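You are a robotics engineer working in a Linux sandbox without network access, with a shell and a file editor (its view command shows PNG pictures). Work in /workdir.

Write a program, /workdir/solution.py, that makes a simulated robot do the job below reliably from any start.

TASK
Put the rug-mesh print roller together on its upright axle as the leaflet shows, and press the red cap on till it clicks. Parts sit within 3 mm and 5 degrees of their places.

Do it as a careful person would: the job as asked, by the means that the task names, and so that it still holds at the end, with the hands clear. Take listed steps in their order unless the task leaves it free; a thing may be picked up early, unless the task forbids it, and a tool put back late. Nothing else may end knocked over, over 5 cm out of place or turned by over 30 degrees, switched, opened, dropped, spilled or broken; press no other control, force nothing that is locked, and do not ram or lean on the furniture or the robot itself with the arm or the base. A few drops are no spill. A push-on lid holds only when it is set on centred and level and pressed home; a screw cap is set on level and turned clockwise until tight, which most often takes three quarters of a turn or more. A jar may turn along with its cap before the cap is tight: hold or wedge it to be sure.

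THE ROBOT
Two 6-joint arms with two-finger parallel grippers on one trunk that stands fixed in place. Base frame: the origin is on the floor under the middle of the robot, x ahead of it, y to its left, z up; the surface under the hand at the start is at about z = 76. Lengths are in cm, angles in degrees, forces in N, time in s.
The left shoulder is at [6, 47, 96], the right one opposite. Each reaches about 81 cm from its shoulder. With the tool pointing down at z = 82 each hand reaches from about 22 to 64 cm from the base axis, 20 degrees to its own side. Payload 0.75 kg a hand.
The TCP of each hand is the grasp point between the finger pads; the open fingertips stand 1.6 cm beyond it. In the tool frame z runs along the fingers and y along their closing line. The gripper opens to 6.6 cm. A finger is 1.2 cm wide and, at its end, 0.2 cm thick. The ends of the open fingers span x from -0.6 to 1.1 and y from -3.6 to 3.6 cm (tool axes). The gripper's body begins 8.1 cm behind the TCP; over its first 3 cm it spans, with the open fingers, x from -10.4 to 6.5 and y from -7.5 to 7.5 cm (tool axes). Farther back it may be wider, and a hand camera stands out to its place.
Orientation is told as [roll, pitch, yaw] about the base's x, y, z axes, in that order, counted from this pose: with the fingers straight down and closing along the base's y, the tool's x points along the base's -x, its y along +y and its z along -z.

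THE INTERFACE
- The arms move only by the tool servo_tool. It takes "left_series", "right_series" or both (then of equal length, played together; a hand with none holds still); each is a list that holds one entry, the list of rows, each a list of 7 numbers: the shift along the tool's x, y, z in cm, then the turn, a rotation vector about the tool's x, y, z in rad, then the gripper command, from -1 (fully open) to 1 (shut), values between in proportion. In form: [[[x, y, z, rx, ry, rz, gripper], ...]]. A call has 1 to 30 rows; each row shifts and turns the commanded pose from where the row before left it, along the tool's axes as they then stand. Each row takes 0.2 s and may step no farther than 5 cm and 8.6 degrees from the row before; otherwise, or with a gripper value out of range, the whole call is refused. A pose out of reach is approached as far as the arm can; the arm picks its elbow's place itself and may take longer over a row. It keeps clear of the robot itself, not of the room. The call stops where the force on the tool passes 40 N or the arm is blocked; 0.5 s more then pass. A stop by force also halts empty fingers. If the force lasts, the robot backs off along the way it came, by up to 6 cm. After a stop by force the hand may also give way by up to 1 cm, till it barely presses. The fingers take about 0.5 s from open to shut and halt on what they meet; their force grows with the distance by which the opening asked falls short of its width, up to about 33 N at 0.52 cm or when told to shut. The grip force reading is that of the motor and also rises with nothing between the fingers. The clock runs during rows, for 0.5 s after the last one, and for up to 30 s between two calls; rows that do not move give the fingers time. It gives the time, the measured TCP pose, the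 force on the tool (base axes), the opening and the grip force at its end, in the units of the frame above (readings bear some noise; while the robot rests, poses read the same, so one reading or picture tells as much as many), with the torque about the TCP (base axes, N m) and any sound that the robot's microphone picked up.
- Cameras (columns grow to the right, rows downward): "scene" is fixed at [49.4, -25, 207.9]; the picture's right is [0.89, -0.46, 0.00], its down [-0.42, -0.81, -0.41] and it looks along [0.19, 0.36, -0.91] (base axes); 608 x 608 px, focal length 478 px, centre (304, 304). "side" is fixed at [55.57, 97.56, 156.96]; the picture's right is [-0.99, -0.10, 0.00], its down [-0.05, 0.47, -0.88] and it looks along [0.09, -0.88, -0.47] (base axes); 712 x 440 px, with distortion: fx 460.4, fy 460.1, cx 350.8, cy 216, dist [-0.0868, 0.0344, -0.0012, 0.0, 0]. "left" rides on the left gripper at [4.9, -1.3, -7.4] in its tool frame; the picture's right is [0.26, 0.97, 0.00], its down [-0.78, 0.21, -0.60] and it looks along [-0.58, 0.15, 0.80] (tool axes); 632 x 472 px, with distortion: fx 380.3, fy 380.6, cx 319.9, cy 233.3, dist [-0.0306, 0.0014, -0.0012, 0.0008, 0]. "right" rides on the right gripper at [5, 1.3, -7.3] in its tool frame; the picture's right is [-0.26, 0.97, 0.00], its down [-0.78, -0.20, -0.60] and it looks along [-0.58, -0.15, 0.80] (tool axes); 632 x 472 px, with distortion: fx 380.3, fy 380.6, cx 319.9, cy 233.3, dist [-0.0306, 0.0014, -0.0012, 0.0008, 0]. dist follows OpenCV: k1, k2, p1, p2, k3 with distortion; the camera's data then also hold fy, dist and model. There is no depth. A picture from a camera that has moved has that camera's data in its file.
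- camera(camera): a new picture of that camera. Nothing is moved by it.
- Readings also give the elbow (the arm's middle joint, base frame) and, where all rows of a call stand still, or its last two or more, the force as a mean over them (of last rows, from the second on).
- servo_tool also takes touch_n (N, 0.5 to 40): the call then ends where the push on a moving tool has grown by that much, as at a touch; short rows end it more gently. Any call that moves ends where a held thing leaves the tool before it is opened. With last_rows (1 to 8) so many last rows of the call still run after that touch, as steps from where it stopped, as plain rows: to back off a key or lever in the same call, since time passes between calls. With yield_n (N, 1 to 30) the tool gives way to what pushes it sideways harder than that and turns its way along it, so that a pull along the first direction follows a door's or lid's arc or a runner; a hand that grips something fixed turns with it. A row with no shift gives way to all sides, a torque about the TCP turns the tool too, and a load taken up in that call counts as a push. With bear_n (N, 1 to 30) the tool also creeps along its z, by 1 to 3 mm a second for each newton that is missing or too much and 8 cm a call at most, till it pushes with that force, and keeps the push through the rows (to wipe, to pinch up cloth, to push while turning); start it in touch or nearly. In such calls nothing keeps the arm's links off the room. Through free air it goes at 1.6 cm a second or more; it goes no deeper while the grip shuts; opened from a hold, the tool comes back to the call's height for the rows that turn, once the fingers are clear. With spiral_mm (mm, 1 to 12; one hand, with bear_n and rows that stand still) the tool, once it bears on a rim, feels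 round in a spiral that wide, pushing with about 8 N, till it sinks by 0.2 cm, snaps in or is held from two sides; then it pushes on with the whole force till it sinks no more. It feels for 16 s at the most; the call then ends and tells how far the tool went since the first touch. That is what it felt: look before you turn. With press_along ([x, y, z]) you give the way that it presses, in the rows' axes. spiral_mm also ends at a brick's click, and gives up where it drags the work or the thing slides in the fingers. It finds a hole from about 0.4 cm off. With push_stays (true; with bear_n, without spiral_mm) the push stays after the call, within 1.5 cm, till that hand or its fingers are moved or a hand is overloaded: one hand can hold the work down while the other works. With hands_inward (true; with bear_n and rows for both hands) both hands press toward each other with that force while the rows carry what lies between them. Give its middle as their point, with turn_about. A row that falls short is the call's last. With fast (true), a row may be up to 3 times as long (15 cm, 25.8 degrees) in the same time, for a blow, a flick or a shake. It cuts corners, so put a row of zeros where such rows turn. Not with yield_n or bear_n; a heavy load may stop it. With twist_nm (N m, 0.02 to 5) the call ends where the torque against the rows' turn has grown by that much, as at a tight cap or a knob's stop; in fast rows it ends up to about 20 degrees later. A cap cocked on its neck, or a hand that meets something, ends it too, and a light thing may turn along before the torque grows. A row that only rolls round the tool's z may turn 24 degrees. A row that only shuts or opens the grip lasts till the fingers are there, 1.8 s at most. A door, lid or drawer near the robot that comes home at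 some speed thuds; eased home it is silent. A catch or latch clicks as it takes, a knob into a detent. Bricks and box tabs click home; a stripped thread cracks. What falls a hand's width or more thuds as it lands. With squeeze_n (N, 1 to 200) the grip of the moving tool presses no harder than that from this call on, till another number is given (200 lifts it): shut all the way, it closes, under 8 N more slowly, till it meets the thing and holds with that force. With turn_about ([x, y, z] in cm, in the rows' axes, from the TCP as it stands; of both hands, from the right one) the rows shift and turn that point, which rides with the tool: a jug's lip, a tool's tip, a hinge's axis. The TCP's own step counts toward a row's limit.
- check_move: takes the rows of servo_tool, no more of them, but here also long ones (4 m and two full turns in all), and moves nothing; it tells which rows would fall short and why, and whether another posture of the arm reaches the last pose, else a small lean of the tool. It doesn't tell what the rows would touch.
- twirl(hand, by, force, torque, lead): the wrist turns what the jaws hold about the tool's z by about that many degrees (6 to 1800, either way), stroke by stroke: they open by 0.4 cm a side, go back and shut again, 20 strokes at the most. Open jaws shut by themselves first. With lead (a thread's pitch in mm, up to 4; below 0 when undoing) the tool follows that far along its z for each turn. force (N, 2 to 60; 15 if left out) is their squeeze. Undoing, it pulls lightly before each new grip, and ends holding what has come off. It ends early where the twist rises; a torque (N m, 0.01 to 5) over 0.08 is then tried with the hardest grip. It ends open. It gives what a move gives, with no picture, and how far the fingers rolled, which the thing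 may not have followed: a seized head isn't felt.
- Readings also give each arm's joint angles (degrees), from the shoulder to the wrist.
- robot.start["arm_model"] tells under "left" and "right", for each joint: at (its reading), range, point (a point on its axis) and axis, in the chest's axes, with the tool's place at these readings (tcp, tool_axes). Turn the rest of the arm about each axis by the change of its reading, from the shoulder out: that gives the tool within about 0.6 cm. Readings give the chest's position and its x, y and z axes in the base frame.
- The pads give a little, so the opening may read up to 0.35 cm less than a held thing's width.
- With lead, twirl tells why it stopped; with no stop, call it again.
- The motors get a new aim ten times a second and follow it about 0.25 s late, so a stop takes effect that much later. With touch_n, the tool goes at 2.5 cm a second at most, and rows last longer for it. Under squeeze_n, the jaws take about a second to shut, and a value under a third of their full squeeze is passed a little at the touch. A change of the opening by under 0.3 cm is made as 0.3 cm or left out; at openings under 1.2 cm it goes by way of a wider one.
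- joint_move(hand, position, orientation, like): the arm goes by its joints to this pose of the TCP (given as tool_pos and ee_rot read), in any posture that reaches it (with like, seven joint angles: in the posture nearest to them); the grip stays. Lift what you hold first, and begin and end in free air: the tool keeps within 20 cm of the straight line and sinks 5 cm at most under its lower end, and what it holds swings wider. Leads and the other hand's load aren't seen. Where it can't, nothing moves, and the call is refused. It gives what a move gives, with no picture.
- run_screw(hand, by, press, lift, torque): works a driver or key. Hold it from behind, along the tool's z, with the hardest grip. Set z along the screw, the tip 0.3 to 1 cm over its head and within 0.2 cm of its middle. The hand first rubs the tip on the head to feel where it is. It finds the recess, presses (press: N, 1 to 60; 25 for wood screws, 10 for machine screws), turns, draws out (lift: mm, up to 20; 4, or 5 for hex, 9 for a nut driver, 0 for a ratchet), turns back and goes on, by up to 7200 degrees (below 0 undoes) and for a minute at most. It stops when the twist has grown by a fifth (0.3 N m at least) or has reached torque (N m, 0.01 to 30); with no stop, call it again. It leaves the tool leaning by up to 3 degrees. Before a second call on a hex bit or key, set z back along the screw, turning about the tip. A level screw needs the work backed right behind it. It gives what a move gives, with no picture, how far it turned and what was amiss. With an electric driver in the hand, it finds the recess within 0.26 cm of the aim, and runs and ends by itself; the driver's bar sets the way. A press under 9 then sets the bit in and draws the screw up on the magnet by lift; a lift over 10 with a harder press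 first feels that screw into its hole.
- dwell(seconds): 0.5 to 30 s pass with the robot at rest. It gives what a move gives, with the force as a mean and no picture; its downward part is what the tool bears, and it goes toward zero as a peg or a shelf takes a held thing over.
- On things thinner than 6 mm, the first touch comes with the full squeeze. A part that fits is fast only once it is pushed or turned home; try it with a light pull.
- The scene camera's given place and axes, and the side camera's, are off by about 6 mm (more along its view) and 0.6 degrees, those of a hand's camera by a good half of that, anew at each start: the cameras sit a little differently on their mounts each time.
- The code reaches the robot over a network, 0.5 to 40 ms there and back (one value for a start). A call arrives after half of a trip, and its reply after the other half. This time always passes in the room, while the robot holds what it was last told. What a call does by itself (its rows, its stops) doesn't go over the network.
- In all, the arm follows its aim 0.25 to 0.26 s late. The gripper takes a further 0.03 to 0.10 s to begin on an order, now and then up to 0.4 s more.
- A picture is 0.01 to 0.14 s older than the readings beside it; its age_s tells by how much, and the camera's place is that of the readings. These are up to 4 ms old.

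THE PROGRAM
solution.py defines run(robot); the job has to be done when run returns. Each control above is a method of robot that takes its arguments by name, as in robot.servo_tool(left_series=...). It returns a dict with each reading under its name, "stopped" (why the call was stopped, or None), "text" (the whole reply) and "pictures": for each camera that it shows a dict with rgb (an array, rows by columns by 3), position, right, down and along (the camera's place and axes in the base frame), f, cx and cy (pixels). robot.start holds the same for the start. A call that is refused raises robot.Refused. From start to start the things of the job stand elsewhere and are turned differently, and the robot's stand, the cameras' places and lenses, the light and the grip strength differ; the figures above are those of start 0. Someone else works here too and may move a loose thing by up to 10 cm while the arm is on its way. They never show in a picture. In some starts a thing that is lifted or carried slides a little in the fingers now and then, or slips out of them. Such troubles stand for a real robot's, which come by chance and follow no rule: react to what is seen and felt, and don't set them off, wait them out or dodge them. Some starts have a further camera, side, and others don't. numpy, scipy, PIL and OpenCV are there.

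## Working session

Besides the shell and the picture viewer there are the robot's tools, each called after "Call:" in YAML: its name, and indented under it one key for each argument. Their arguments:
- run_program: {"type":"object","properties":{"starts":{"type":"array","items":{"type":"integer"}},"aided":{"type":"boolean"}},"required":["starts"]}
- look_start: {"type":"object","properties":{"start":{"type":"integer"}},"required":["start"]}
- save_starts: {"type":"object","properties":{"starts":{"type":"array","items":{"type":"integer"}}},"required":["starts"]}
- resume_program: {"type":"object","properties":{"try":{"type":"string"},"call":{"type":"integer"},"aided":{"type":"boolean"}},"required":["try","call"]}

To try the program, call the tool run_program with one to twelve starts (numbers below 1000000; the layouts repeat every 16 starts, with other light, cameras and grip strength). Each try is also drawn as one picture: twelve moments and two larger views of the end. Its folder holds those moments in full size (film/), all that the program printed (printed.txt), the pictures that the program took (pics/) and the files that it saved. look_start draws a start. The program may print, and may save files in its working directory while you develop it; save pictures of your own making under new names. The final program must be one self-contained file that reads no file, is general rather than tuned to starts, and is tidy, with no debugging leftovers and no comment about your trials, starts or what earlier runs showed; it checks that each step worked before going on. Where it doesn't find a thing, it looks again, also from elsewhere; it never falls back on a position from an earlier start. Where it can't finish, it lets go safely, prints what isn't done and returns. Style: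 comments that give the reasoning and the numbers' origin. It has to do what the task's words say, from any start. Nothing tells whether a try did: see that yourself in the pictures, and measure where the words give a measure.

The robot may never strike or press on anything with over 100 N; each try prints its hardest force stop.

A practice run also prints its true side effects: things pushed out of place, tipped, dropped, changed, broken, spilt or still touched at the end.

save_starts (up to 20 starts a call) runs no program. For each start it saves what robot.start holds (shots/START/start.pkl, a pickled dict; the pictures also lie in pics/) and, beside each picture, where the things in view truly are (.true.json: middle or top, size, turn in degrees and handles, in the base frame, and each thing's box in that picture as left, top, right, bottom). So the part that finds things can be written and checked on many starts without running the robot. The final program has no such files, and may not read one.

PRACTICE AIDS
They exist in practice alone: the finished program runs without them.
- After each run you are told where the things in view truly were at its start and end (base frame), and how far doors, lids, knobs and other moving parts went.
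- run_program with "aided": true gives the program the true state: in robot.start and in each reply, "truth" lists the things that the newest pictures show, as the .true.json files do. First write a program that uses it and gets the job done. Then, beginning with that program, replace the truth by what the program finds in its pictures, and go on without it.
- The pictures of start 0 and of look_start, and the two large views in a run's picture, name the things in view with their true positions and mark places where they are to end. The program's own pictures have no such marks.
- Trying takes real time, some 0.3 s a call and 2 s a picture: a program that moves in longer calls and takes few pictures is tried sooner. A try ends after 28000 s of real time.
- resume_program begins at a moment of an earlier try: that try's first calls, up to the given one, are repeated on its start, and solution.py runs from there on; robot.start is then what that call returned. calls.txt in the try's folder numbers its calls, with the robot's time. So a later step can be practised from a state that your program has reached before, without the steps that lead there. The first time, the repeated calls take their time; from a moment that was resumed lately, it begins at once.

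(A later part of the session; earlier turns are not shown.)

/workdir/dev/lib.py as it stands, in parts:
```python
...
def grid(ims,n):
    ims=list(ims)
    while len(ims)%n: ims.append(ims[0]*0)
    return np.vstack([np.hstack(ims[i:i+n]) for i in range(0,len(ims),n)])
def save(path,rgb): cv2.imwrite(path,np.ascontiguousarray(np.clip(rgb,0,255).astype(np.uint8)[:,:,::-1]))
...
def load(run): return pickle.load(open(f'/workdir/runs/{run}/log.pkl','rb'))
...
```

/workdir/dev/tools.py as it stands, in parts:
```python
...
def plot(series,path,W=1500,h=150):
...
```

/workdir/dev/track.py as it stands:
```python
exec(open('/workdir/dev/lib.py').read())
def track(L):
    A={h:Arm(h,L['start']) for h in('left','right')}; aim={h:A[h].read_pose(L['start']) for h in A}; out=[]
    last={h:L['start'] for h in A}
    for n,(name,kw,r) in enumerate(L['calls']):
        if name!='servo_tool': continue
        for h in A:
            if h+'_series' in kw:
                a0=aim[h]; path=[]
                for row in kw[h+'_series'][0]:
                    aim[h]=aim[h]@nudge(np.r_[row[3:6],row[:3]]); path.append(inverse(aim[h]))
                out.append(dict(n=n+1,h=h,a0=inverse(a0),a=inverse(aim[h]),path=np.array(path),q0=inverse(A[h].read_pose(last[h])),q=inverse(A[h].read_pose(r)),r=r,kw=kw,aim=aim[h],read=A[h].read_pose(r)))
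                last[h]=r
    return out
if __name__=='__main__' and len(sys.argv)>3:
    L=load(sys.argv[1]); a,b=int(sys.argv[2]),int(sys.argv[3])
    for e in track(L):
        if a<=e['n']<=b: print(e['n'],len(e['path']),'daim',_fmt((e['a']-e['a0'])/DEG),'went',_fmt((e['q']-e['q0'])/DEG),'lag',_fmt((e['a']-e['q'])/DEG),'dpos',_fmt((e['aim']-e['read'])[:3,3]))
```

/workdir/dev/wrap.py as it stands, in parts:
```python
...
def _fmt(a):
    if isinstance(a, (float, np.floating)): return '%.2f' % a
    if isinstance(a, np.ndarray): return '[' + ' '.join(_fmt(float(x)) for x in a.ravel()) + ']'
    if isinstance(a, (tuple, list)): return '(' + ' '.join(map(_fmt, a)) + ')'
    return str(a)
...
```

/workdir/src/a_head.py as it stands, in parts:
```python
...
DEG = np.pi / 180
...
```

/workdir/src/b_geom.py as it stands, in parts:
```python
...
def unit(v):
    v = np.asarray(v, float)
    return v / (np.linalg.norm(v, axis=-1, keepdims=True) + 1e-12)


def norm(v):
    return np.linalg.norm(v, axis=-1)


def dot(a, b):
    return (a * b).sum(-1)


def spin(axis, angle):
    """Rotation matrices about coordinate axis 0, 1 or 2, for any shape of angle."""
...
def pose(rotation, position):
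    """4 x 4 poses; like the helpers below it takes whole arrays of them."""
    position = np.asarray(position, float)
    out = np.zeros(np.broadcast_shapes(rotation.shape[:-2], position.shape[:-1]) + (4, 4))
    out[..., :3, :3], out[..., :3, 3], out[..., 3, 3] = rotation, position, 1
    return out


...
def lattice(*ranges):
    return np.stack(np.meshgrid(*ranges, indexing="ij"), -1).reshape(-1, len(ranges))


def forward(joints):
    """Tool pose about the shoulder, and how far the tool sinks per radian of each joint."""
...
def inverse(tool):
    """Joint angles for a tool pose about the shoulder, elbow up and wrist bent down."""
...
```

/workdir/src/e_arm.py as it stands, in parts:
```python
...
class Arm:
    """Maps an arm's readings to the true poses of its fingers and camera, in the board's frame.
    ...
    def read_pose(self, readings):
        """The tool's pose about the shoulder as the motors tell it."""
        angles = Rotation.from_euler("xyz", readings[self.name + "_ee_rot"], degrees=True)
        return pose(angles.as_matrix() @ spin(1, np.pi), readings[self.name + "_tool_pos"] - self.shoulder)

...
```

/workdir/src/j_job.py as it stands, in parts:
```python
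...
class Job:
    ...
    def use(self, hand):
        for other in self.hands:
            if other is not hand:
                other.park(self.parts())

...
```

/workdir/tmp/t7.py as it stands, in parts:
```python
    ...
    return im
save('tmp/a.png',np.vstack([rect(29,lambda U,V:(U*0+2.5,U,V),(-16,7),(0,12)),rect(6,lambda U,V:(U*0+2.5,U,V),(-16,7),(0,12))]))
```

```bash
cd /workdir; cat > /tmp/a.py <<'E'
exec(open('/workdir/dev/lib.py').read())
L=load('004_start0'); a=Arm('left',L['start']); q0=None
E=[e for e in L['log'] if e['h']=='left']
Q=np.array([inverse(a.read_pose(e['r'])) for e in E])/DEG; C=np.array([inverse(pose(e['cR'],e['cp']-a.shoulder)) for e in E])/DEG
tags=np.array([e['tag'] for e in E])
for t in ('ramp0','ramp3','ramp1','ramp5','dither','dither2','down'):
    i=np.nonzero(tags==t)[0]; print(t,'went sd',(Q[i]-Q[i-1]).std(0),'lag mean',(C[i]-Q[i]).mean(0),'sd',(C[i]-Q[i]).std(0))
for t in ('ramp3','ramp1'):
  for i in np.nonzero(tags==t)[0][:44:1]: print(t,_fmt(C[i]-C[i-1]),_fmt(Q[i]-Q[i-1]),_fmt(C[i]-Q[i]))
E
python /tmp/a.py
```

```text
ramp0 went sd [0.035 0.025 0.05  0.148 0.121 0.156] lag mean [ 0.064  0.169 -0.225  0.248 -0.066 -0.067] sd [0.22  0.077 0.128 0.22  0.285 0.233]
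ramp3 went sd [0.02  0.034 0.147 0.131 0.185 0.085] lag mean [-0.164 -0.03  -0.086  0.336 -0.135 -0.209] sd [0.044 0.044 0.247 0.135 0.264 0.114]
ramp1 went sd [0.02  0.128 0.056 0.09  0.222 0.059] lag mean [-0.106 -0.447  0.011  0.394 -0.15  -0.11 ] sd [0.022 0.587 0.064 0.117 0.193 0.068]
ramp5 went sd [0.015 0.02  0.035 0.106 0.254 0.063] lag mean [-0.095  0.064 -0.041  0.36  -0.146 -0.061] sd [0.017 0.075 0.051 0.135 0.257 0.055]
dither went sd [0.652 0.378 0.401 0.661 1.058 0.791] lag mean [-0.199 -0.551  0.048  0.46  -0.056 -0.407] sd [0.136 0.243 0.143 0.182 0.155 0.266]
dither2 went sd [0.896 0.47  0.871 0.8   1.085 0.774] lag mean [-0.339 -0.529 -0.299  0.094  0.36  -0.251] sd [0.11  0.19  0.251 0.18  0.254 0.286]
down went sd [0.021 0.18  0.227 0.029 0.141 0.046] lag mean [-0.217 -0.096  0.339  0.037  0.145 -0.071] sd [0.021 0.416 0.318 0.039 0.215 0.066]
ramp3 [-0.00 0.00 0.10 -0.00 0.00 0.00] [-0.01 0.01 -0.02 0.01 0.01 -0.01] [-0.24 -0.01 0.15 0.33 -0.64 -0.09]
ramp3 [-0.00 0.00 0.10 -0.00 0.00 0.00] [-0.01 -0.09 0.19 0.00 -0.40 -0.01] [-0.23 0.08 0.06 0.33 -0.24 -0.08]
ramp3 [-0.00 0.00 0.10 -0.00 0.00 0.00] [-0.01 0.02 0.03 0.00 -0.25 -0.01] [-0.22 0.06 0.13 0.32 0.01 -0.07]
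ramp3 [-0.00 0.00 0.10 -0.00 0.00 0.00] [0.00 0.01 0.02 -0.00 -0.03 0.00] [-0.22 0.05 0.21 0.32 0.04 -0.08]
ramp3 [-0.00 0.00 0.10 -0.00 0.00 0.00] [0.01 0.05 0.05 -0.01 -0.10 0.01] [-0.23 0.00 0.26 0.33 0.13 -0.09]
ramp3 [-0.00 0.00 0.10 -0.00 0.00 0.00] [-0.00 -0.09 0.54 -0.00 -0.25 -0.00] [-0.23 0.09 -0.18 0.33 0.39 -0.09]
ramp3 [-0.00 0.00 0.10 -0.00 0.00 0.00] [0.01 0.09 0.09 -0.14 0.11 0.11] [-0.24 -0.00 -0.18 0.47 0.28 -0.19]
ramp3 [-0.00 0.00 0.10 -0.00 0.00 0.00] [-0.02 -0.01 0.05 0.01 0.06 -0.03] [-0.22 0.01 -0.12 0.46 0.21 -0.17]
ramp3 [-0.00 0.00 0.10 -0.00 0.00 0.00] [-0.01 -0.01 0.03 0.01 -0.02 -0.01] [-0.21 0.01 -0.05 0.46 0.24 -0.16]
ramp3 [-0.00 0.00 0.10 -0.00 0.00 0.00] [0.00 0.01 0.01 -0.00 -0.02 0.00] [-0.21 0.01 0.04 0.46 0.25 -0.16]
ramp3 [-0.00 0.00 0.10 -0.00 0.00 0.00] [0.01 -0.02 0.01 0.41 0.21 -0.28] [-0.22 0.03 0.13 0.05 0.05 0.12]
ramp3 [-0.00 0.00 0.10 -0.00 0.00 0.00] [-0.01 0.02 -0.01 0.01 -0.01 -0.01] [-0.21 0.01 0.24 0.04 0.06 0.13]
ramp3 [-0.00 0.00 0.10 -0.00 0.00 0.00] [-0.03 -0.04 0.10 -0.40 0.24 0.25] [-0.18 0.05 0.23 0.44 -0.19 -0.11]
ramp3 [-0.00 0.00 0.10 -0.00 0.00 0.00] [-0.01 0.04 -0.07 0.01 0.13 -0.01] [-0.17 0.01 0.41 0.43 -0.32 -0.10]
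ramp3 [-0.00 0.00 0.10 -0.00 0.00 0.00] [0.00 -0.02 0.09 -0.00 -0.27 0.00] [-0.17 0.03 0.42 0.43 -0.05 -0.10]
ramp3 [-0.00 0.00 0.10 -0.00 0.00 0.00] [0.03 0.07 0.19 -0.02 -0.05 0.04] [-0.20 -0.04 0.33 0.45 0.01 -0.14]
ramp3 [0.00 -0.00 -0.10 0.00 -0.00 -0.00] [0.01 -0.01 0.03 -0.06 -0.02 0.14] [-0.21 -0.03 0.20 0.51 0.03 -0.28]
ramp3 [0.00 -0.00 -0.10 0.00 -0.00 -0.00] [-0.01 0.03 -0.04 0.01 0.21 -0.02] [-0.20 -0.06 0.14 0.50 -0.18 -0.27]
ramp3 [0.00 -0.00 -0.10 0.00 -0.00 -0.00] [-0.00 -0.02 0.09 0.00 0.13 -0.00] [-0.20 -0.04 -0.05 0.50 -0.31 -0.26]
ramp3 [0.00 -0.00 -0.10 0.00 -0.00 -0.00] [0.02 0.01 -0.08 -0.06 0.18 0.15] [-0.21 -0.05 -0.07 0.57 -0.48 -0.41]
ramp3 [0.00 -0.00 -0.10 0.00 -0.00 -0.00] [-0.01 -0.03 0.04 0.08 -0.41 0.03] [-0.21 -0.02 -0.20 0.48 -0.08 -0.44]
ramp3 [0.00 -0.00 -0.10 0.00 -0.00 -0.00] [-0.00 0.02 -0.06 0.00 0.14 -0.00] [-0.21 -0.05 -0.24 0.48 -0.22 -0.44]
ramp3 [0.00 -0.00 -0.10 0.00 -0.00 -0.00] [-0.01 -0.01 0.00 0.01 0.10 -0.01] [-0.20 -0.04 -0.34 0.47 -0.32 -0.43]
ramp3 [0.00 -0.00 -0.10 0.00 -0.00 -0.00] [-0.05 -0.03 -0.31 0.17 0.24 -0.17] [-0.14 -0.00 -0.13 0.31 -0.56 -0.26]
ramp3 [0.00 -0.00 -0.10 0.00 -0.00 -0.00] [0.00 -0.01 -0.01 0.00 0.02 -0.00] [-0.14 0.00 -0.22 0.31 -0.58 -0.26]
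ramp3 [0.00 -0.00 -0.10 0.00 -0.00 -0.00] [0.02 0.05 -0.12 0.21 -0.13 -0.03] [-0.16 -0.05 -0.21 0.10 -0.45 -0.23]
ramp3 [0.00 -0.00 -0.10 0.00 -0.00 -0.00] [0.00 -0.01 -0.13 -0.00 -0.06 0.00] [-0.16 -0.04 -0.17 0.10 -0.39 -0.23]
ramp3 [0.00 -0.00 -0.10 0.00 -0.00 -0.00] [-0.01 0.00 -0.04 0.01 0.04 -0.01] [-0.15 -0.04 -0.23 0.09 -0.43 -0.22]
ramp3 [0.00 -0.00 -0.10 0.00 -0.00 -0.00] [0.01 0.01 -0.01 -0.23 -0.50 0.08] [-0.17 -0.05 -0.32 0.32 0.07 -0.30]
ramp3 [0.00 -0.00 -0.10 0.00 -0.00 -0.00] [0.00 0.00 0.00 0.00 0.00 0.00] [-0.17 -0.05 -0.42 0.32 0.07 -0.30]
ramp3 [0.00 -0.00 -0.10 0.00 -0.00 -0.00] [-0.00 -0.02 0.02 0.00 0.10 -0.00] [-0.16 -0.02 -0.55 0.32 -0.03 -0.30]
ramp3 [0.00 -0.00 -0.10 0.00 -0.00 -0.00] [-0.01 0.04 -0.16 0.01 0.23 -0.01] [-0.16 -0.06 -0.48 0.32 -0.26 -0.28]
ramp3 [0.00 -0.00 -0.10 0.00 -0.00 -0.00] [0.00 -0.01 -0.02 0.00 0.03 -0.00] [-0.16 -0.05 -0.56 0.32 -0.29 -0.28]
ramp3 [0.00 -0.00 -0.10 0.00 -0.00 -0.00] [0.04 0.03 -0.20 -0.16 -0.02 0.15] [-0.19 -0.07 -0.46 0.48 -0.27 -0.43]
ramp3 [0.00 -0.00 -0.10 0.00 -0.00 -0.00] [-0.09 -0.03 -0.13 0.41 -0.05 -0.27] [-0.10 -0.05 -0.43 0.07 -0.22 -0.16]
ramp3 [0.00 -0.00 -0.10 0.00 -0.00 -0.00] [0.01 -0.02 -0.14 -0.01 0.06 0.01] [-0.11 -0.03 -0.39 0.07 -0.28 -0.17]
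ramp3 [0.00 -0.00 -0.10 0.00 -0.00 -0.00] [0.00 0.00 -0.40 -0.00 0.30 0.00] [-0.12 -0.03 -0.09 0.08 -0.58 -0.17]
ramp3 [0.00 -0.00 -0.10 0.00 -0.00 -0.00] [0.01 0.06 -0.14 -0.30 -0.42 0.04] [-0.12 -0.09 -0.05 0.38 -0.16 -0.21]
ramp3 [0.00 -0.00 -0.10 0.00 -0.00 -0.00] [-0.01 0.01 -0.02 0.01 0.01 -0.01] [-0.12 -0.10 -0.13 0.37 -0.17 -0.20]
ramp3 [0.00 -0.00 -0.10 0.00 -0.00 -0.00] [0.00 0.00 0.00 0.00 0.00 0.00] [-0.12 -0.10 -0.23 0.37 -0.17 -0.20]
ramp3 [0.00 -0.00 -0.10 0.00 -0.00 -0.00] [-0.00 -0.04 0.07 0.00 0.07 -0.00] [-0.11 -0.06 -0.41 0.37 -0.23 -0.19]
ramp3 [0.00 -0.00 -0.10 0.00 -0.00 -0.00] [-0.00 0.00 -0.10 0.00 0.19 -0.00] [-0.11 -0.06 -0.41 0.37 -0.43 -0.19]
ramp3 [0.00 -0.00 -0.10 0.00 -0.00 -0.00] [0.03 0.02 -0.27 0.06 0.05 0.08] [-0.15 -0.08 -0.24 0.31 -0.48 -0.27]
ramp3 [0.00 -0.00 -0.10 0.00 -0.00 -0.00] [-0.00 -0.03 0.04 0.00 -0.01 -0.00] [-0.15 -0.06 -0.38 0.31 -0.46 -0.27]
ramp1 [0.00 0.12 0.00 -0.00 -0.00 0.00] [0.00 -0.01 -0.01 0.00 0.02 -0.00] [-0.11 0.04 0.09 0.24 0.09 -0.10]
ramp1 [0.00 0.12 0.00 -0.00 -0.00 0.00] [0.00 0.01 0.02 -0.00 -0.03 0.00] [-0.11 0.15 0.07 0.24 0.12 -0.10]
ramp1 [0.00 0.12 0.00 -0.00 -0.00 0.00] [0.01 0.26 0.01 -0.31 0.53 0.04] [-0.13 0.00 0.06 0.54 -0.40 -0.14]
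ramp1 [0.00 0.12 0.00 -0.00 -0.00 0.00] [-0.02 -0.00 0.01 0.01 -0.11 -0.02] [-0.11 0.13 0.05 0.53 -0.29 -0.12]
ramp1 [0.00 0.12 0.00 -0.00 -0.00 0.00] [-0.01 0.06 -0.06 0.00 -0.21 -0.01] [-0.10 0.18 0.10 0.53 -0.09 -0.11]
ramp1 [0.00 0.12 0.00 -0.00 -0.00 0.00] [0.00 -0.02 0.06 -0.00 -0.14 0.00] [-0.10 0.33 0.04 0.53 0.05 -0.11]
ramp1 [0.00 0.12 0.00 -0.00 -0.00 0.00] [0.05 0.33 0.00 0.05 0.37 0.09] [-0.15 0.12 0.04 0.47 -0.32 -0.20]
ramp1 [0.00 0.12 0.00 -0.00 -0.00 0.00] [0.01 0.04 -0.07 -0.00 0.13 0.01] [-0.16 0.20 0.11 0.48 -0.45 -0.21]
ramp1 [0.00 0.12 0.00 -0.00 -0.00 0.00] [-0.02 0.00 0.06 0.01 -0.37 -0.02] [-0.14 0.32 0.05 0.47 -0.08 -0.19]
ramp1 [0.00 0.12 0.00 -0.00 -0.00 0.00] [-0.05 0.00 0.02 0.16 -0.13 -0.15] [-0.09 0.43 0.02 0.31 0.04 -0.04]
ramp1 [0.00 0.12 0.00 -0.00 -0.00 0.00] [0.00 0.20 -0.07 0.08 0.06 0.04] [-0.09 0.35 0.09 0.23 -0.02 -0.07]
ramp1 [0.00 0.12 0.00 -0.00 -0.00 0.00] [0.02 0.13 0.10 0.07 0.07 0.06] [-0.11 0.34 -0.02 0.15 -0.09 -0.13]
ramp1 [0.00 0.12 0.00 -0.00 -0.00 0.00] [0.00 0.07 -0.03 -0.00 -0.13 0.00] [-0.11 0.40 0.02 0.15 0.05 -0.13]
ramp1 [0.00 0.12 0.00 -0.00 -0.00 0.00] [0.01 0.17 0.03 -0.31 0.20 0.03] [-0.12 0.35 -0.01 0.46 -0.15 -0.17]
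ramp1 [0.00 0.12 0.00 -0.00 -0.00 0.00] [0.02 0.23 -0.03 -0.09 -0.00 -0.01] [-0.14 0.23 0.02 0.56 -0.15 -0.16]
ramp1 [0.00 0.12 0.00 -0.00 -0.00 0.00] [-0.02 0.05 0.17 0.01 -0.32 -0.02] [-0.12 0.30 -0.15 0.55 0.17 -0.14]
ramp1 [-0.00 -0.12 -0.00 0.00 0.00 -0.00] [0.00 0.03 -0.04 0.00 0.01 0.00] [-0.12 0.16 -0.11 0.55 0.16 -0.14]
ramp1 [-0.00 -0.12 -0.00 0.00 0.00 -0.00] [-0.01 -0.01 0.03 0.00 -0.02 -0.01] [-0.11 0.04 -0.14 0.54 0.18 -0.13]
ramp1 [-0.00 -0.12 -0.00 0.00 0.00 -0.00] [0.01 0.02 -0.03 -0.00 0.12 0.01] [-0.12 -0.09 -0.11 0.55 0.07 -0.14]
ramp1 [-0.00 -0.12 -0.00 0.00 0.00 -0.00] [0.04 0.04 -0.07 -0.02 0.33 0.04] [-0.16 -0.26 -0.04 0.57 -0.26 -0.18]
ramp1 [-0.00 -0.12 -0.00 0.00 0.00 -0.00] [-0.00 -0.00 -0.02 0.00 0.13 -0.00] [-0.16 -0.38 -0.02 0.57 -0.39 -0.18]
ramp1 [-0.00 -0.12 -0.00 0.00 0.00 -0.00] [-0.05 -0.03 0.01 0.25 -0.28 -0.13] [-0.10 -0.46 -0.03 0.32 -0.11 -0.05]
ramp1 [-0.00 -0.12 -0.00 0.00 0.00 -0.00] [-0.01 -0.01 0.02 0.01 -0.01 -0.01] [-0.09 -0.57 -0.05 0.31 -0.10 -0.04]
ramp1 [-0.00 -0.12 -0.00 0.00 0.00 -0.00] [0.04 -0.01 -0.00 -0.07 0.32 0.17] [-0.13 -0.68 -0.04 0.38 -0.42 -0.21]
ramp1 [-0.00 -0.12 -0.00 0.00 0.00 -0.00] [0.00 -0.01 -0.01 0.00 0.02 -0.00] [-0.13 -0.79 -0.03 0.38 -0.43 -0.21]
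ramp1 [-0.00 -0.12 -0.00 0.00 0.00 -0.00] [-0.03 -0.02 -0.01 -0.07 -0.47 -0.06] [-0.10 -0.89 -0.02 0.45 0.03 -0.15]
ramp1 [-0.00 -0.12 -0.00 0.00 0.00 -0.00] [0.01 0.00 0.00 -0.00 0.20 0.01] [-0.11 -1.01 -0.03 0.46 -0.16 -0.16]
ramp1 [-0.00 -0.12 -0.00 0.00 0.00 -0.00] [-0.01 -0.12 0.02 0.01 0.10 -0.01] [-0.10 -1.02 -0.04 0.45 -0.26 -0.14]
ramp1 [-0.00 -0.12 -0.00 0.00 0.00 -0.00] [0.00 -0.01 -0.01 0.00 0.02 -0.00] [-0.10 -1.13 -0.03 0.45 -0.28 -0.14]
ramp1 [-0.00 -0.12 -0.00 0.00 0.00 -0.00] [0.05 -0.16 0.03 -0.17 0.14 0.16] [-0.16 -1.09 -0.06 0.62 -0.41 -0.31]
ramp1 [-0.00 -0.12 -0.00 0.00 0.00 -0.00] [-0.06 -0.14 0.02 0.09 -0.09 -0.21] [-0.09 -1.07 -0.08 0.53 -0.32 -0.09]
ramp1 [-0.00 -0.12 -0.00 0.00 0.00 -0.00] [0.00 -0.01 -0.02 0.00 0.03 -0.00] [-0.09 -1.18 -0.06 0.53 -0.36 -0.09]
ramp1 [-0.00 -0.12 -0.00 0.00 0.00 -0.00] [0.01 -0.20 -0.03 0.30 -0.37 -0.01] [-0.10 -1.10 -0.03 0.23 0.01 -0.09]
ramp1 [-0.00 -0.12 -0.00 0.00 0.00 -0.00] [-0.00 -0.08 -0.08 -0.08 0.16 -0.04] [-0.10 -1.14 0.06 0.31 -0.15 -0.05]
ramp1 [-0.00 -0.12 -0.00 0.00 0.00 -0.00] [-0.00 -0.07 0.10 0.00 0.07 -0.00] [-0.10 -1.19 -0.05 0.31 -0.22 -0.05]
ramp1 [-0.00 -0.12 -0.00 0.00 0.00 -0.00] [-0.00 0.05 -0.12 0.00 0.26 -0.00] [-0.10 -1.36 0.07 0.31 -0.48 -0.05]
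ramp1 [-0.00 -0.12 -0.00 0.00 0.00 -0.00] [-0.03 -0.54 -0.03 0.02 -0.33 -0.03] [-0.07 -0.95 0.10 0.29 -0.15 -0.01]
ramp1 [-0.00 -0.12 -0.00 0.00 0.00 -0.00] [-0.00 -0.03 0.03 0.00 0.00 -0.00] [-0.07 -1.03 0.07 0.29 -0.16 -0.01]
ramp1 [-0.00 -0.12 -0.00 0.00 0.00 -0.00] [-0.00 -0.05 0.08 0.00 -0.03 -0.00] [-0.07 -1.10 -0.01 0.29 -0.13 -0.01]
ramp1 [-0.00 -0.12 -0.00 0.00 0.00 -0.00] [0.01 0.02 -0.07 -0.00 0.36 0.01] [-0.08 -1.24 0.06 0.30 -0.48 -0.02]
ramp1 [-0.00 -0.12 -0.00 0.00 0.00 -0.00] [0.01 -0.41 -0.01 -0.00 -0.38 0.02] [-0.09 -0.95 0.08 0.30 -0.10 -0.03]
ramp1 [-0.00 -0.12 -0.00 0.00 0.00 -0.00] [-0.00 -0.04 0.02 0.00 0.02 -0.00] [-0.09 -1.04 0.06 0.30 -0.13 -0.03]
ramp1 [-0.00 -0.12 -0.00 0.00 0.00 -0.00] [-0.00 -0.03 0.01 0.00 0.12 -0.00] [-0.09 -1.13 0.05 0.30 -0.24 -0.03]
ramp1 [-0.00 -0.12 -0.00 0.00 0.00 -0.00] [-0.02 0.01 -0.02 0.01 0.21 -0.03] [-0.07 -1.26 0.07 0.29 -0.45 -0.01]
```

```bash
cd /workdir; cat > /tmp/a.py <<'E'
exec(open('/workdir/dev/lib.py').read())
L=load('004_start0'); a=Arm('left',L['start']); q0=None
E=[e for e in L['log'] if e['h']=='left']
Q=np.array([inverse(a.read_pose(e['r'])) for e in E])/DEG; C=np.array([inverse(pose(e['cR'],e['cp']-a.shoulder)) for e in E])/DEG
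tags=np.array([e['tag'] for e in E])
for t,n in (('ramp1',14),('down',20)):
  for i in np.nonzero(tags==t)[0][:n]:
    r=E[i]['r']; d=inv(pose(E[i]['cR'],E[i]['cp']-a.shoulder))@a.read_pose(r)
    print(t,r['left_joint angles'],_fmt(Q[i]),'rot',r['left_ee_rot'],'drot',_fmt(Rotation.from_matrix(d[:3,:3]).as_rotvec()/DEG),r['left_torque'],r['time_s'])
E
python /tmp/a.py
```

```text
ramp1 [45.7, 17.8, 0.0, 91.0, 0.2, 46.1, -0.2] [-45.67 17.70 91.11 -0.24 46.09 0.10] rot [-0.2, -25.1, -45.6] drot [0.12 -0.22 -0.17] [0.08, 0.02, -0.03] 87.1
ramp1 [45.7, 17.8, 0.0, 91.0, 0.2, 46.1, -0.2] [-45.67 17.71 91.13 -0.24 46.06 0.10] rot [-0.2, -25.1, -45.6] drot [0.12 -0.34 -0.17] [0.12, 0.07, 0.01] 87.8
ramp1 [45.7, 18.0, 0.0, 91.1, 0.5, 46.6, -0.2] [-45.66 17.98 91.14 -0.54 46.58 0.14] rot [-0.5, -24.3, -45.4] drot [0.34 0.34 -0.35] [-0.03, -0.11, 0.05] 88.6
ramp1 [45.7, 18.0, 0.0, 91.0, 0.5, 46.5, -0.2] [-45.68 17.97 91.15 -0.53 46.47 0.12] rot [-0.5, -24.4, -45.4] drot [0.34 0.12 -0.35] [0.14, 0.1, 0.03] 89.3
ramp1 [45.7, 18.1, 0.0, 91.0, 0.5, 46.3, -0.2] [-45.68 18.04 91.10 -0.53 46.27 0.11] rot [-0.5, -24.6, -45.4] drot [0.34 -0.20 -0.35] [0.11, 0.07, 0.02] 90.0
ramp1 [45.7, 18.1, 0.0, 91.1, 0.5, 46.3, -0.2] [-45.68 18.01 91.16 -0.53 46.13 0.11] rot [-0.5, -24.7, -45.4] drot [0.34 -0.42 -0.35] [0.18, 0.07, 0.03] 90.7
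ramp1 [45.7, 18.4, 0.0, 91.1, 0.5, 46.6, -0.2] [-45.64 18.34 91.16 -0.47 46.50 0.20] rot [-0.4, -24.0, -45.5] drot [0.28 0.16 -0.26] [-0.13, -0.03, 0.03] 91.5
ramp1 [45.7, 18.4, 0.0, 91.1, 0.4, 46.6, -0.2] [-45.63 18.38 91.09 -0.48 46.63 0.21] rot [-0.4, -23.9, -45.5] drot [0.28 0.14 -0.26] [0.06, 0.15, -0.01] 92.2
ramp1 [45.7, 18.4, 0.0, 91.1, 0.4, 46.3, -0.2] [-45.65 18.38 91.15 -0.47 46.26 0.19] rot [-0.4, -24.2, -45.5] drot [0.28 -0.28 -0.26] [0.09, 0.14, 0.0] 92.9
ramp1 [45.7, 18.5, 0.0, 91.1, 0.4, 46.2, -0.2] [-45.69 18.39 91.18 -0.31 46.14 0.04] rot [-0.3, -24.3, -45.5] drot [0.18 -0.50 -0.26] [0.07, 0.12, -0.04] 93.6
ramp1 [45.7, 18.6, 0.0, 91.1, 0.3, 46.2, -0.2] [-45.69 18.59 91.11 -0.23 46.20 0.07] rot [-0.2, -24.1, -45.6] drot [0.13 -0.42 -0.17] [-0.07, -0.05, -0.04] 94.5
ramp1 [45.7, 18.8, 0.0, 91.1, 0.2, 46.4, -0.2] [-45.67 18.72 91.22 -0.15 46.27 0.13] rot [-0.1, -23.8, -45.7] drot [0.07 -0.24 -0.08] [-0.01, 0.07, -0.06] 95.2
ramp1 [45.7, 18.8, 0.0, 91.2, 0.2, 46.1, -0.2] [-45.67 18.78 91.18 -0.15 46.14 0.13] rot [-0.1, -23.9, -45.7] drot [0.07 -0.46 -0.08] [0.06, 0.11, -0.07] 95.9
ramp1 [45.7, 19.0, 0.0, 91.2, 0.5, 46.3, -0.2] [-45.66 18.95 91.21 -0.46 46.33 0.17] rot [-0.4, -23.5, -45.5] drot [0.29 -0.18 -0.26] [-0.04, -0.1, 0.0] 96.6
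down [45.6, 17.3, 0.0, 88.4, 0.1, 50.2, -0.2] [-45.60 17.14 88.57 -0.13 50.09 0.09] rot [-0.1, -24.2, -45.6] drot [0.02 0.80 -0.17] [0.11, 0.11, 0.01] 356.7
down [45.6, 17.3, 0.0, 88.8, 0.1, 49.2, -0.2] [-45.57 17.25 88.80 -0.15 49.15 0.13] rot [-0.1, -24.8, -45.6] drot [0.02 0.20 -0.17] [0.1, 0.08, -0.01] 357.4
down [45.6, 17.3, 0.0, 89.2, 0.1, 48.4, -0.2] [-45.55 17.21 89.28 -0.16 48.41 0.16] rot [-0.1, -25.1, -45.6] drot [0.02 -0.10 -0.17] [0.06, 0.14, 0.02] 358.1
down [45.6, 17.3, 0.0, 89.7, 0.1, 47.7, -0.2] [-45.59 17.20 89.79 -0.00 47.61 0.01] rot [0.0, -25.4, -45.6] drot [-0.08 -0.40 -0.17] [0.11, 0.11, 0.01] 358.9
down [45.6, 17.3, 0.0, 90.5, 0.1, 46.8, -0.1] [-45.60 17.19 90.56 0.00 46.74 -0.00] rot [0.0, -25.5, -45.6] drot [-0.08 -0.50 -0.17] [0.05, 0.1, -0.02] 359.6
down [45.6, 17.5, 0.0, 90.9, 0.1, 46.0, -0.1] [-45.60 17.44 90.89 0.00 45.96 -0.00] rot [0.0, -25.7, -45.6] drot [-0.08 -0.70 -0.17] [0.08, 0.15, 0.01] 360.3
down [45.6, 17.7, 0.0, 91.4, 0.1, 45.1, -0.1] [-45.58 17.71 91.46 -0.01 45.14 0.02] rot [0.0, -25.7, -45.6] drot [-0.08 -0.70 -0.17] [0.1, 0.12, 0.04] 361.0
down [45.6, 18.2, 0.0, 91.9, 0.1, 44.2, -0.1] [-45.58 18.18 91.93 -0.01 44.10 0.02] rot [0.0, -25.8, -45.6] drot [-0.08 -0.80 -0.17] [0.12, 0.09, 0.04] 361.8
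down [45.6, 18.4, 0.0, 92.6, 0.1, 43.3, -0.1] [-45.58 18.39 92.61 -0.01 43.30 0.02] rot [0.0, -25.7, -45.6] drot [-0.08 -0.70 -0.17] [0.11, 0.09, 0.0] 362.5
down [45.6, 18.9, 0.0, 93.0, 0.1, 42.4, -0.1] [-45.57 18.79 93.12 -0.02 42.39 0.05] rot [0.0, -25.7, -45.6] drot [-0.08 -0.70 -0.17] [0.08, 0.12, 0.04] 363.2
down [45.6, 17.3, 0.0, 88.2, 0.1, 50.1, -0.2] [-45.58 17.20 88.27 -0.14 50.03 0.11] rot [-0.1, -24.5, -45.6] drot [0.02 0.50 -0.17] [0.07, 0.11, 0.03] 365.1
down [45.6, 17.3, 0.0, 88.6, 0.1, 49.3, -0.2] [-45.56 17.20 88.67 -0.02 49.24 0.04] rot [0.0, -24.9, -45.6] drot [-0.08 0.10 -0.17] [0.1, 0.08, 0.01] 365.8
down [45.6, 17.3, 0.0, 89.2, 0.1, 48.4, -0.2] [-45.60 17.24 89.28 0.00 48.38 -0.00] rot [0.0, -25.1, -45.6] drot [-0.08 -0.10 -0.17] [0.1, 0.08, -0.01] 366.5
down [45.6, 17.3, 0.0, 89.6, 0.1, 47.6, -0.2] [-45.60 17.18 89.83 0.00 47.38 -0.00] rot [0.0, -25.6, -45.6] drot [-0.08 -0.60 -0.17] [0.08, 0.11, -0.02] 367.2
down [45.6, 17.3, 0.0, 90.6, 0.1, 46.6, -0.2] [-45.60 17.23 90.72 0.00 46.56 -0.01] rot [0.0, -25.5, -45.6] drot [-0.08 -0.50 -0.17] [0.08, 0.09, -0.02] 367.9
down [45.6, 17.4, 0.0, 91.0, 0.1, 45.9, -0.2] [-45.57 17.38 91.00 -0.02 45.91 0.03] rot [0.0, -25.7, -45.6] drot [-0.08 -0.70 -0.17] [0.1, 0.08, 0.01] 368.7
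down [45.6, 17.6, 0.0, 91.6, 0.1, 45.1, -0.1] [-45.58 17.54 91.63 -0.01 45.13 0.03] rot [0.0, -25.7, -45.6] drot [-0.08 -0.70 -0.17] [0.05, 0.08, 0.03] 369.4
down [45.6, 18.3, 0.0, 91.7, 0.1, 44.3, -0.1] [-45.59 18.16 91.87 -0.00 44.17 0.01] rot [0.0, -25.8, -45.6] drot [-0.08 -0.80 -0.17] [0.1, 0.12, 0.0] 370.1
down [45.6, 18.5, 0.0, 92.4, 0.1, 43.4, -0.1] [-45.58 18.44 92.47 -0.01 43.39 0.02] rot [0.0, -25.7, -45.6] drot [-0.08 -0.70 -0.17] [0.11, 0.14, 0.01] 370.9
down [45.6, 18.9, 0.0, 92.9, 0.1, 42.6, -0.1] [-45.56 18.86 92.92 -0.02 42.51 0.05] rot [0.0, -25.7, -45.6] drot [-0.08 -0.70 -0.17] [0.12, 0.09, -0.01] 371.6
```

```bash
cd /workdir; cat > /tmp/a.py <<'E'
import sys; sys.argv=sys.argv[:1]
exec(open('/workdir/dev/track.py').read())
L=load('004_start0'); a=Arm('left',L['start'])
E=[e for e in L['log'] if e['h']=='left' and e['tag'].startswith('ramp')]
Q=np.array([inverse(a.read_pose(e['r'])) for e in E]); A=np.array([pose(e['cR'],e['cp']-a.shoulder) for e in E])
L=load('007_start3'); T=[e for e in track(L) if len(e['path'])==2]
Q2=np.array([e['q'] for e in T]); A2=np.array([e['aim'] for e in T])
def gs(R,i,j,d):
    u=unit(np.round(R[:,i],d)); v=np.round(R[:,j],d); v=unit(v-u*(u@v)); M=np.zeros((3,3)); M[:,i]=u; M[:,j]=v; k=3-i-j
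    M[:,k]=np.cross(M[:,(k+1)%3],M[:,(k+2)%3]); return M
H={'none':lambda R:R}
for d in (2,):
  for i,j in ((2,0),(2,1),(0,2),(1,2),(0,1)): H['gs%d%d_%d'%(i,j,d)]=lambda R,i=i,j=j,d=d:gs(R,i,j,d)
  H['mat']=lambda R:Rotation.from_matrix(np.round(R,2)).as_matrix()
  H['quat']=lambda R:Rotation.from_quat(np.round(Rotation.from_matrix(R).as_quat(),2)).as_matrix()
  H['rv']=lambda R:Rotation.from_rotvec(np.round(Rotation.from_matrix(R).as_rotvec(),2)).as_matrix()
R0=spin(1,np.pi)
for st in (.5,1,.573):
  H['eul%.2f'%st]=lambda R,st=st:Rotation.from_euler('xyz',np.round(Rotation.from_matrix(R@R0).as_euler('xyz',degrees=True)/st)*st,degrees=True).as_matrix()@R0
for n,f in H.items():
    out=[]
    for AA,QQ in ((A,Q),(A2,Q2)):
        C=inverse(np.array([pose(f(x[:3,:3]),x[:3,3]) for x in AA])); out.append(np.diff(C-QQ,axis=0).std(0)/DEG)
    print(n,*map(_fmt,out))
E
python /tmp/a.py
```

```text
none [0.03 0.07 0.08 0.12 0.20 0.10] [0.37 0.96 0.98 0.44 1.17 0.53]
gs20_2 [0.09 0.10 0.19 0.33 0.33 0.34] [0.38 0.96 1.02 0.61 1.21 0.70]
gs21_2 [0.09 0.10 0.19 0.33 0.33 0.31] [0.38 0.96 1.02 0.61 1.21 0.72]
gs02_2 [0.09 0.11 0.20 0.33 0.34 0.35] [0.38 0.99 1.04 0.60 1.24 0.69]
gs12_2 [0.03 0.10 0.19 0.13 0.33 0.15] [0.38 0.95 1.02 0.59 1.20 0.71]
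gs01_2 [0.03 0.11 0.20 0.13 0.34 0.18] [0.38 0.98 1.05 0.56 1.25 0.66]
mat [0.05 0.09 0.15 0.20 0.28 0.20] [0.38 0.96 1.00 0.54 1.19 0.64]
quat [0.11 0.14 0.28 0.39 0.44 0.35] [0.43 1.03 1.10 0.89 1.33 1.03]
rv [0.06 0.12 0.20 0.22 0.36 0.25] [0.37 0.97 1.03 0.58 1.25 0.67]
eul0.50 [0.03 0.10 0.18 0.13 0.30 0.15] [0.38 0.96 1.03 0.50 1.23 0.61]
eul1.00 [0.04 0.14 0.29 0.16 0.47 0.24] [0.38 1.05 1.16 0.69 1.36 0.87]
eul0.57 [0.03 0.11 0.22 0.13 0.37 0.13] [0.38 0.95 1.02 0.52 1.26 0.67]
```

```bash
cd /workdir; cat > /tmp/a.py <<'E'
import sys; sys.argv=sys.argv[:1]
exec(open('/workdir/dev/track.py').read())
L=load('004_start0'); a=Arm('left',L['start'])
E=[e for e in L['log'] if e['h']=='left' and e['tag'].startswith('ramp')]
Q=np.array([inverse(a.read_pose(e['r'])) for e in E]); A=np.array([pose(e['cR'],e['cp']-a.shoulder) for e in E])
def gs(R,i,j,d):
    u=unit(np.round(R[...,i],d)); v=np.round(R[...,j],d); v=unit(v-u*dot(u,v)[...,None]); M=np.zeros(R.shape); M[...,i]=u; M[...,j]=v; k=3-i-j
    M[...,k]=np.cross(M[...,(k+1)%3],M[...,(k+2)%3]); return M
H={'none':lambda R:R}
for i,j in ((2,0),(2,1),(0,2),(1,2)): H['gs%d%d'%(i,j)]=lambda R,i=i,j=j:gs(R,i,j,2)
H['quat']=lambda R:Rotation.from_quat(np.round(Rotation.from_matrix(R).as_quat(),2)).as_matrix()
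H['rv']=lambda R:Rotation.from_rotvec(np.round(Rotation.from_matrix(R).as_rotvec(),2)).as_matrix()
G=lattice(*[np.arange(-.4,.41,.08)*DEG]*3)
for n,f in H.items():
    best=[]
    for g in G:
        R=Rotation.from_rotvec(g).as_matrix()@A[:,:3,:3]
        C=inverse(pose(f(R),A[:,:3,3])); s=np.diff(C-Q,axis=0).std(0)/DEG; best.append((norm(s[3:]),g/DEG,s))
        if n=='none': break
    b=min(best,key=lambda x:x[0]); print(n,_fmt(b))
E
python /tmp/a.py
```

```text
none (0.25 [-0.40 -0.40 -0.40] [0.03 0.07 0.08 0.12 0.20 0.10])
gs20 (0.41 [0.24 0.40 0.00] [0.04 0.11 0.22 0.14 0.35 0.17])
gs21 (0.40 [0.24 0.40 0.08] [0.04 0.11 0.22 0.14 0.35 0.14])
gs02 (0.39 [0.08 0.40 0.32] [0.03 0.10 0.20 0.12 0.33 0.17])
gs12 (0.32 [-0.08 -0.16 0.16] [0.03 0.09 0.16 0.12 0.27 0.12])
quat (0.55 [0.08 -0.24 -0.32] [0.06 0.14 0.30 0.23 0.46 0.20])
rv (0.43 [-0.08 0.16 -0.40] [0.05 0.11 0.20 0.19 0.33 0.19])
```

```bash
cd /workdir; cat > /tmp/a.py <<'E'
import sys; sys.argv=sys.argv[:1]
exec(open('/workdir/dev/track.py').read())
import matplotlib; matplotlib.use('Agg'); import matplotlib.pyplot as plt
L=load('004_start0'); a=Arm('left',L['start'])
E=[e for e in L['log'] if e['h']=='left' and e['tag'].startswith('ramp')]
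Q=np.array([np.array(e['r']['left_joint angles'])[[0,1,3,4,5,6]]*[-1,1,1,-1,1,-1] for e in E]); A=np.array([pose(e['cR'],e['cp']-a.shoulder) for e in E]); C=inverse(A)/DEG
f,ax=plt.subplots(6,1,figsize=(14,11))
for j in range(6): ax[j].plot(Q[:,j],'.-'); ax[j].plot(C[:,j]); ax[j].grid()
plt.tight_layout(); plt.savefig('tmp/a.png',dpi=90)
E
python /tmp/a.py
```

```text
Traceback (most recent call last):
  File "/tmp/a.py", line 3, in <module>
    import matplotlib; matplotlib.use('Agg'); import matplotlib.pyplot as plt
    ^^^^^^^^^^^^^^^^^
ModuleNotFoundError: No module named 'matplotlib'
```

```bash
cd /workdir; cat >> dev/lib.py <<'E'
def plot(path,panels,W=1300,H=160):
    ims=[]; cols=[(200,0,0),(0,0,220),(0,150,0),(0,0,0)]
    for series in panels:
        im=np.full((H,W,3),255,np.uint8); lo=min(np.min(s) for s in series); hi=max(np.max(s) for s in series)+1e-9
        for s,c in zip(series,cols):
            P=np.c_[50+np.arange(len(s))*(W-60)/len(s),H-8-(np.array(s)-lo)/(hi-lo)*(H-16)].astype(np.int32)
            cv2.polylines(im,[P],False,c,1,cv2.LINE_AA)
            for p in P: cv2.circle(im,tuple(map(int,p)),1,c,-1)
        cv2.putText(im,'%.2f'%hi,(0,14),0,.4,(0,0,0)); cv2.putText(im,'%.2f'%lo,(0,H-4),0,.4,(0,0,0)); im[-1]=128; ims.append(im)
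    save(path,np.vstack(ims))
E
sed -i '/matplotlib/d;/^f,ax/d;/^for j in range(6): ax/d;/^plt/d' /tmp/a.py; echo "plot('tmp/a.png',[[Q[:,j],C[:,j]] for j in range(6)])" >> /tmp/a.py; python /tmp/a.py
```

```text
(no output)
```

View /workdir/tmp/a.png

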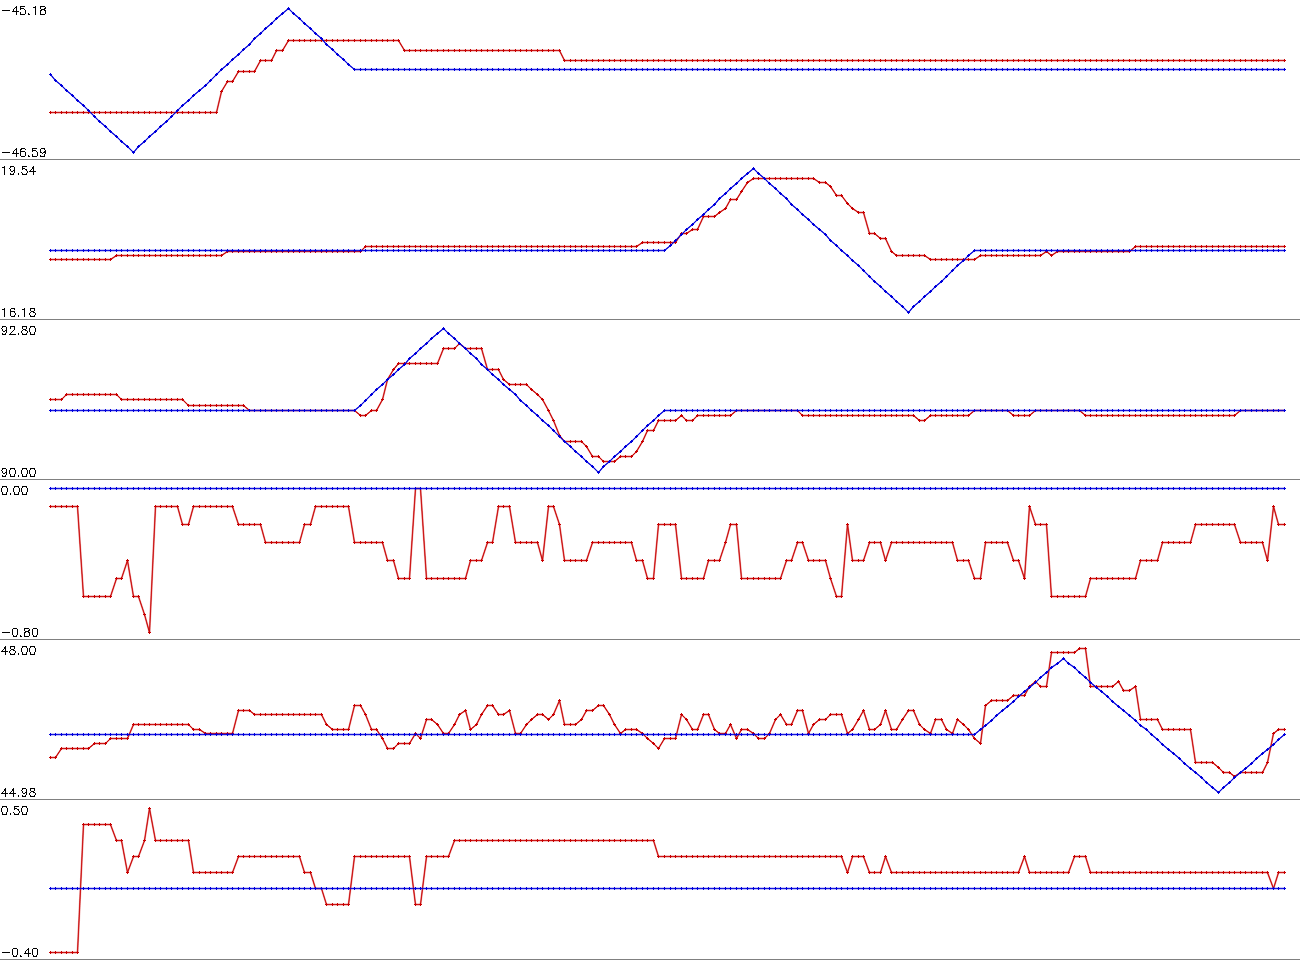

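```bash
cd /workdir; cat > /tmp/a.py <<'E'
import sys; sys.argv=sys.argv[:1]
exec(open('/workdir/dev/track.py').read())
from scipy.optimize import minimize
L=load('004_start0'); a=Arm('left',L['start'])
E=[e for e in L['log'] if e['h']=='left' and e['tag'].startswith('ramp')]
Q=np.array([np.array(e['r']['left_joint angles'])[[0,1,3,4,5,6]]*[-1,1,1,-1,1,-1] for e in E])*DEG; A=np.array([pose(e['cR'],e['cp']-a.shoulder) for e in E]); C=inverse(A)
# estimated orientation aim from the wrist's readings
Rm=forward(np.c_[C[:,:3],Q[:,3:]])[0][:,:3,:3]; Rc=A[:,:3,:3]
plot('tmp/a.png',[[Rm[:,i,j],Rc[:,i,j]] for j in (2,1,0) for i in range(3)],H=120)
print(L['start']['left_ee_rot'])
E
python /tmp/a.py
```

```text
[1.1, 0.6, -0.2]
```

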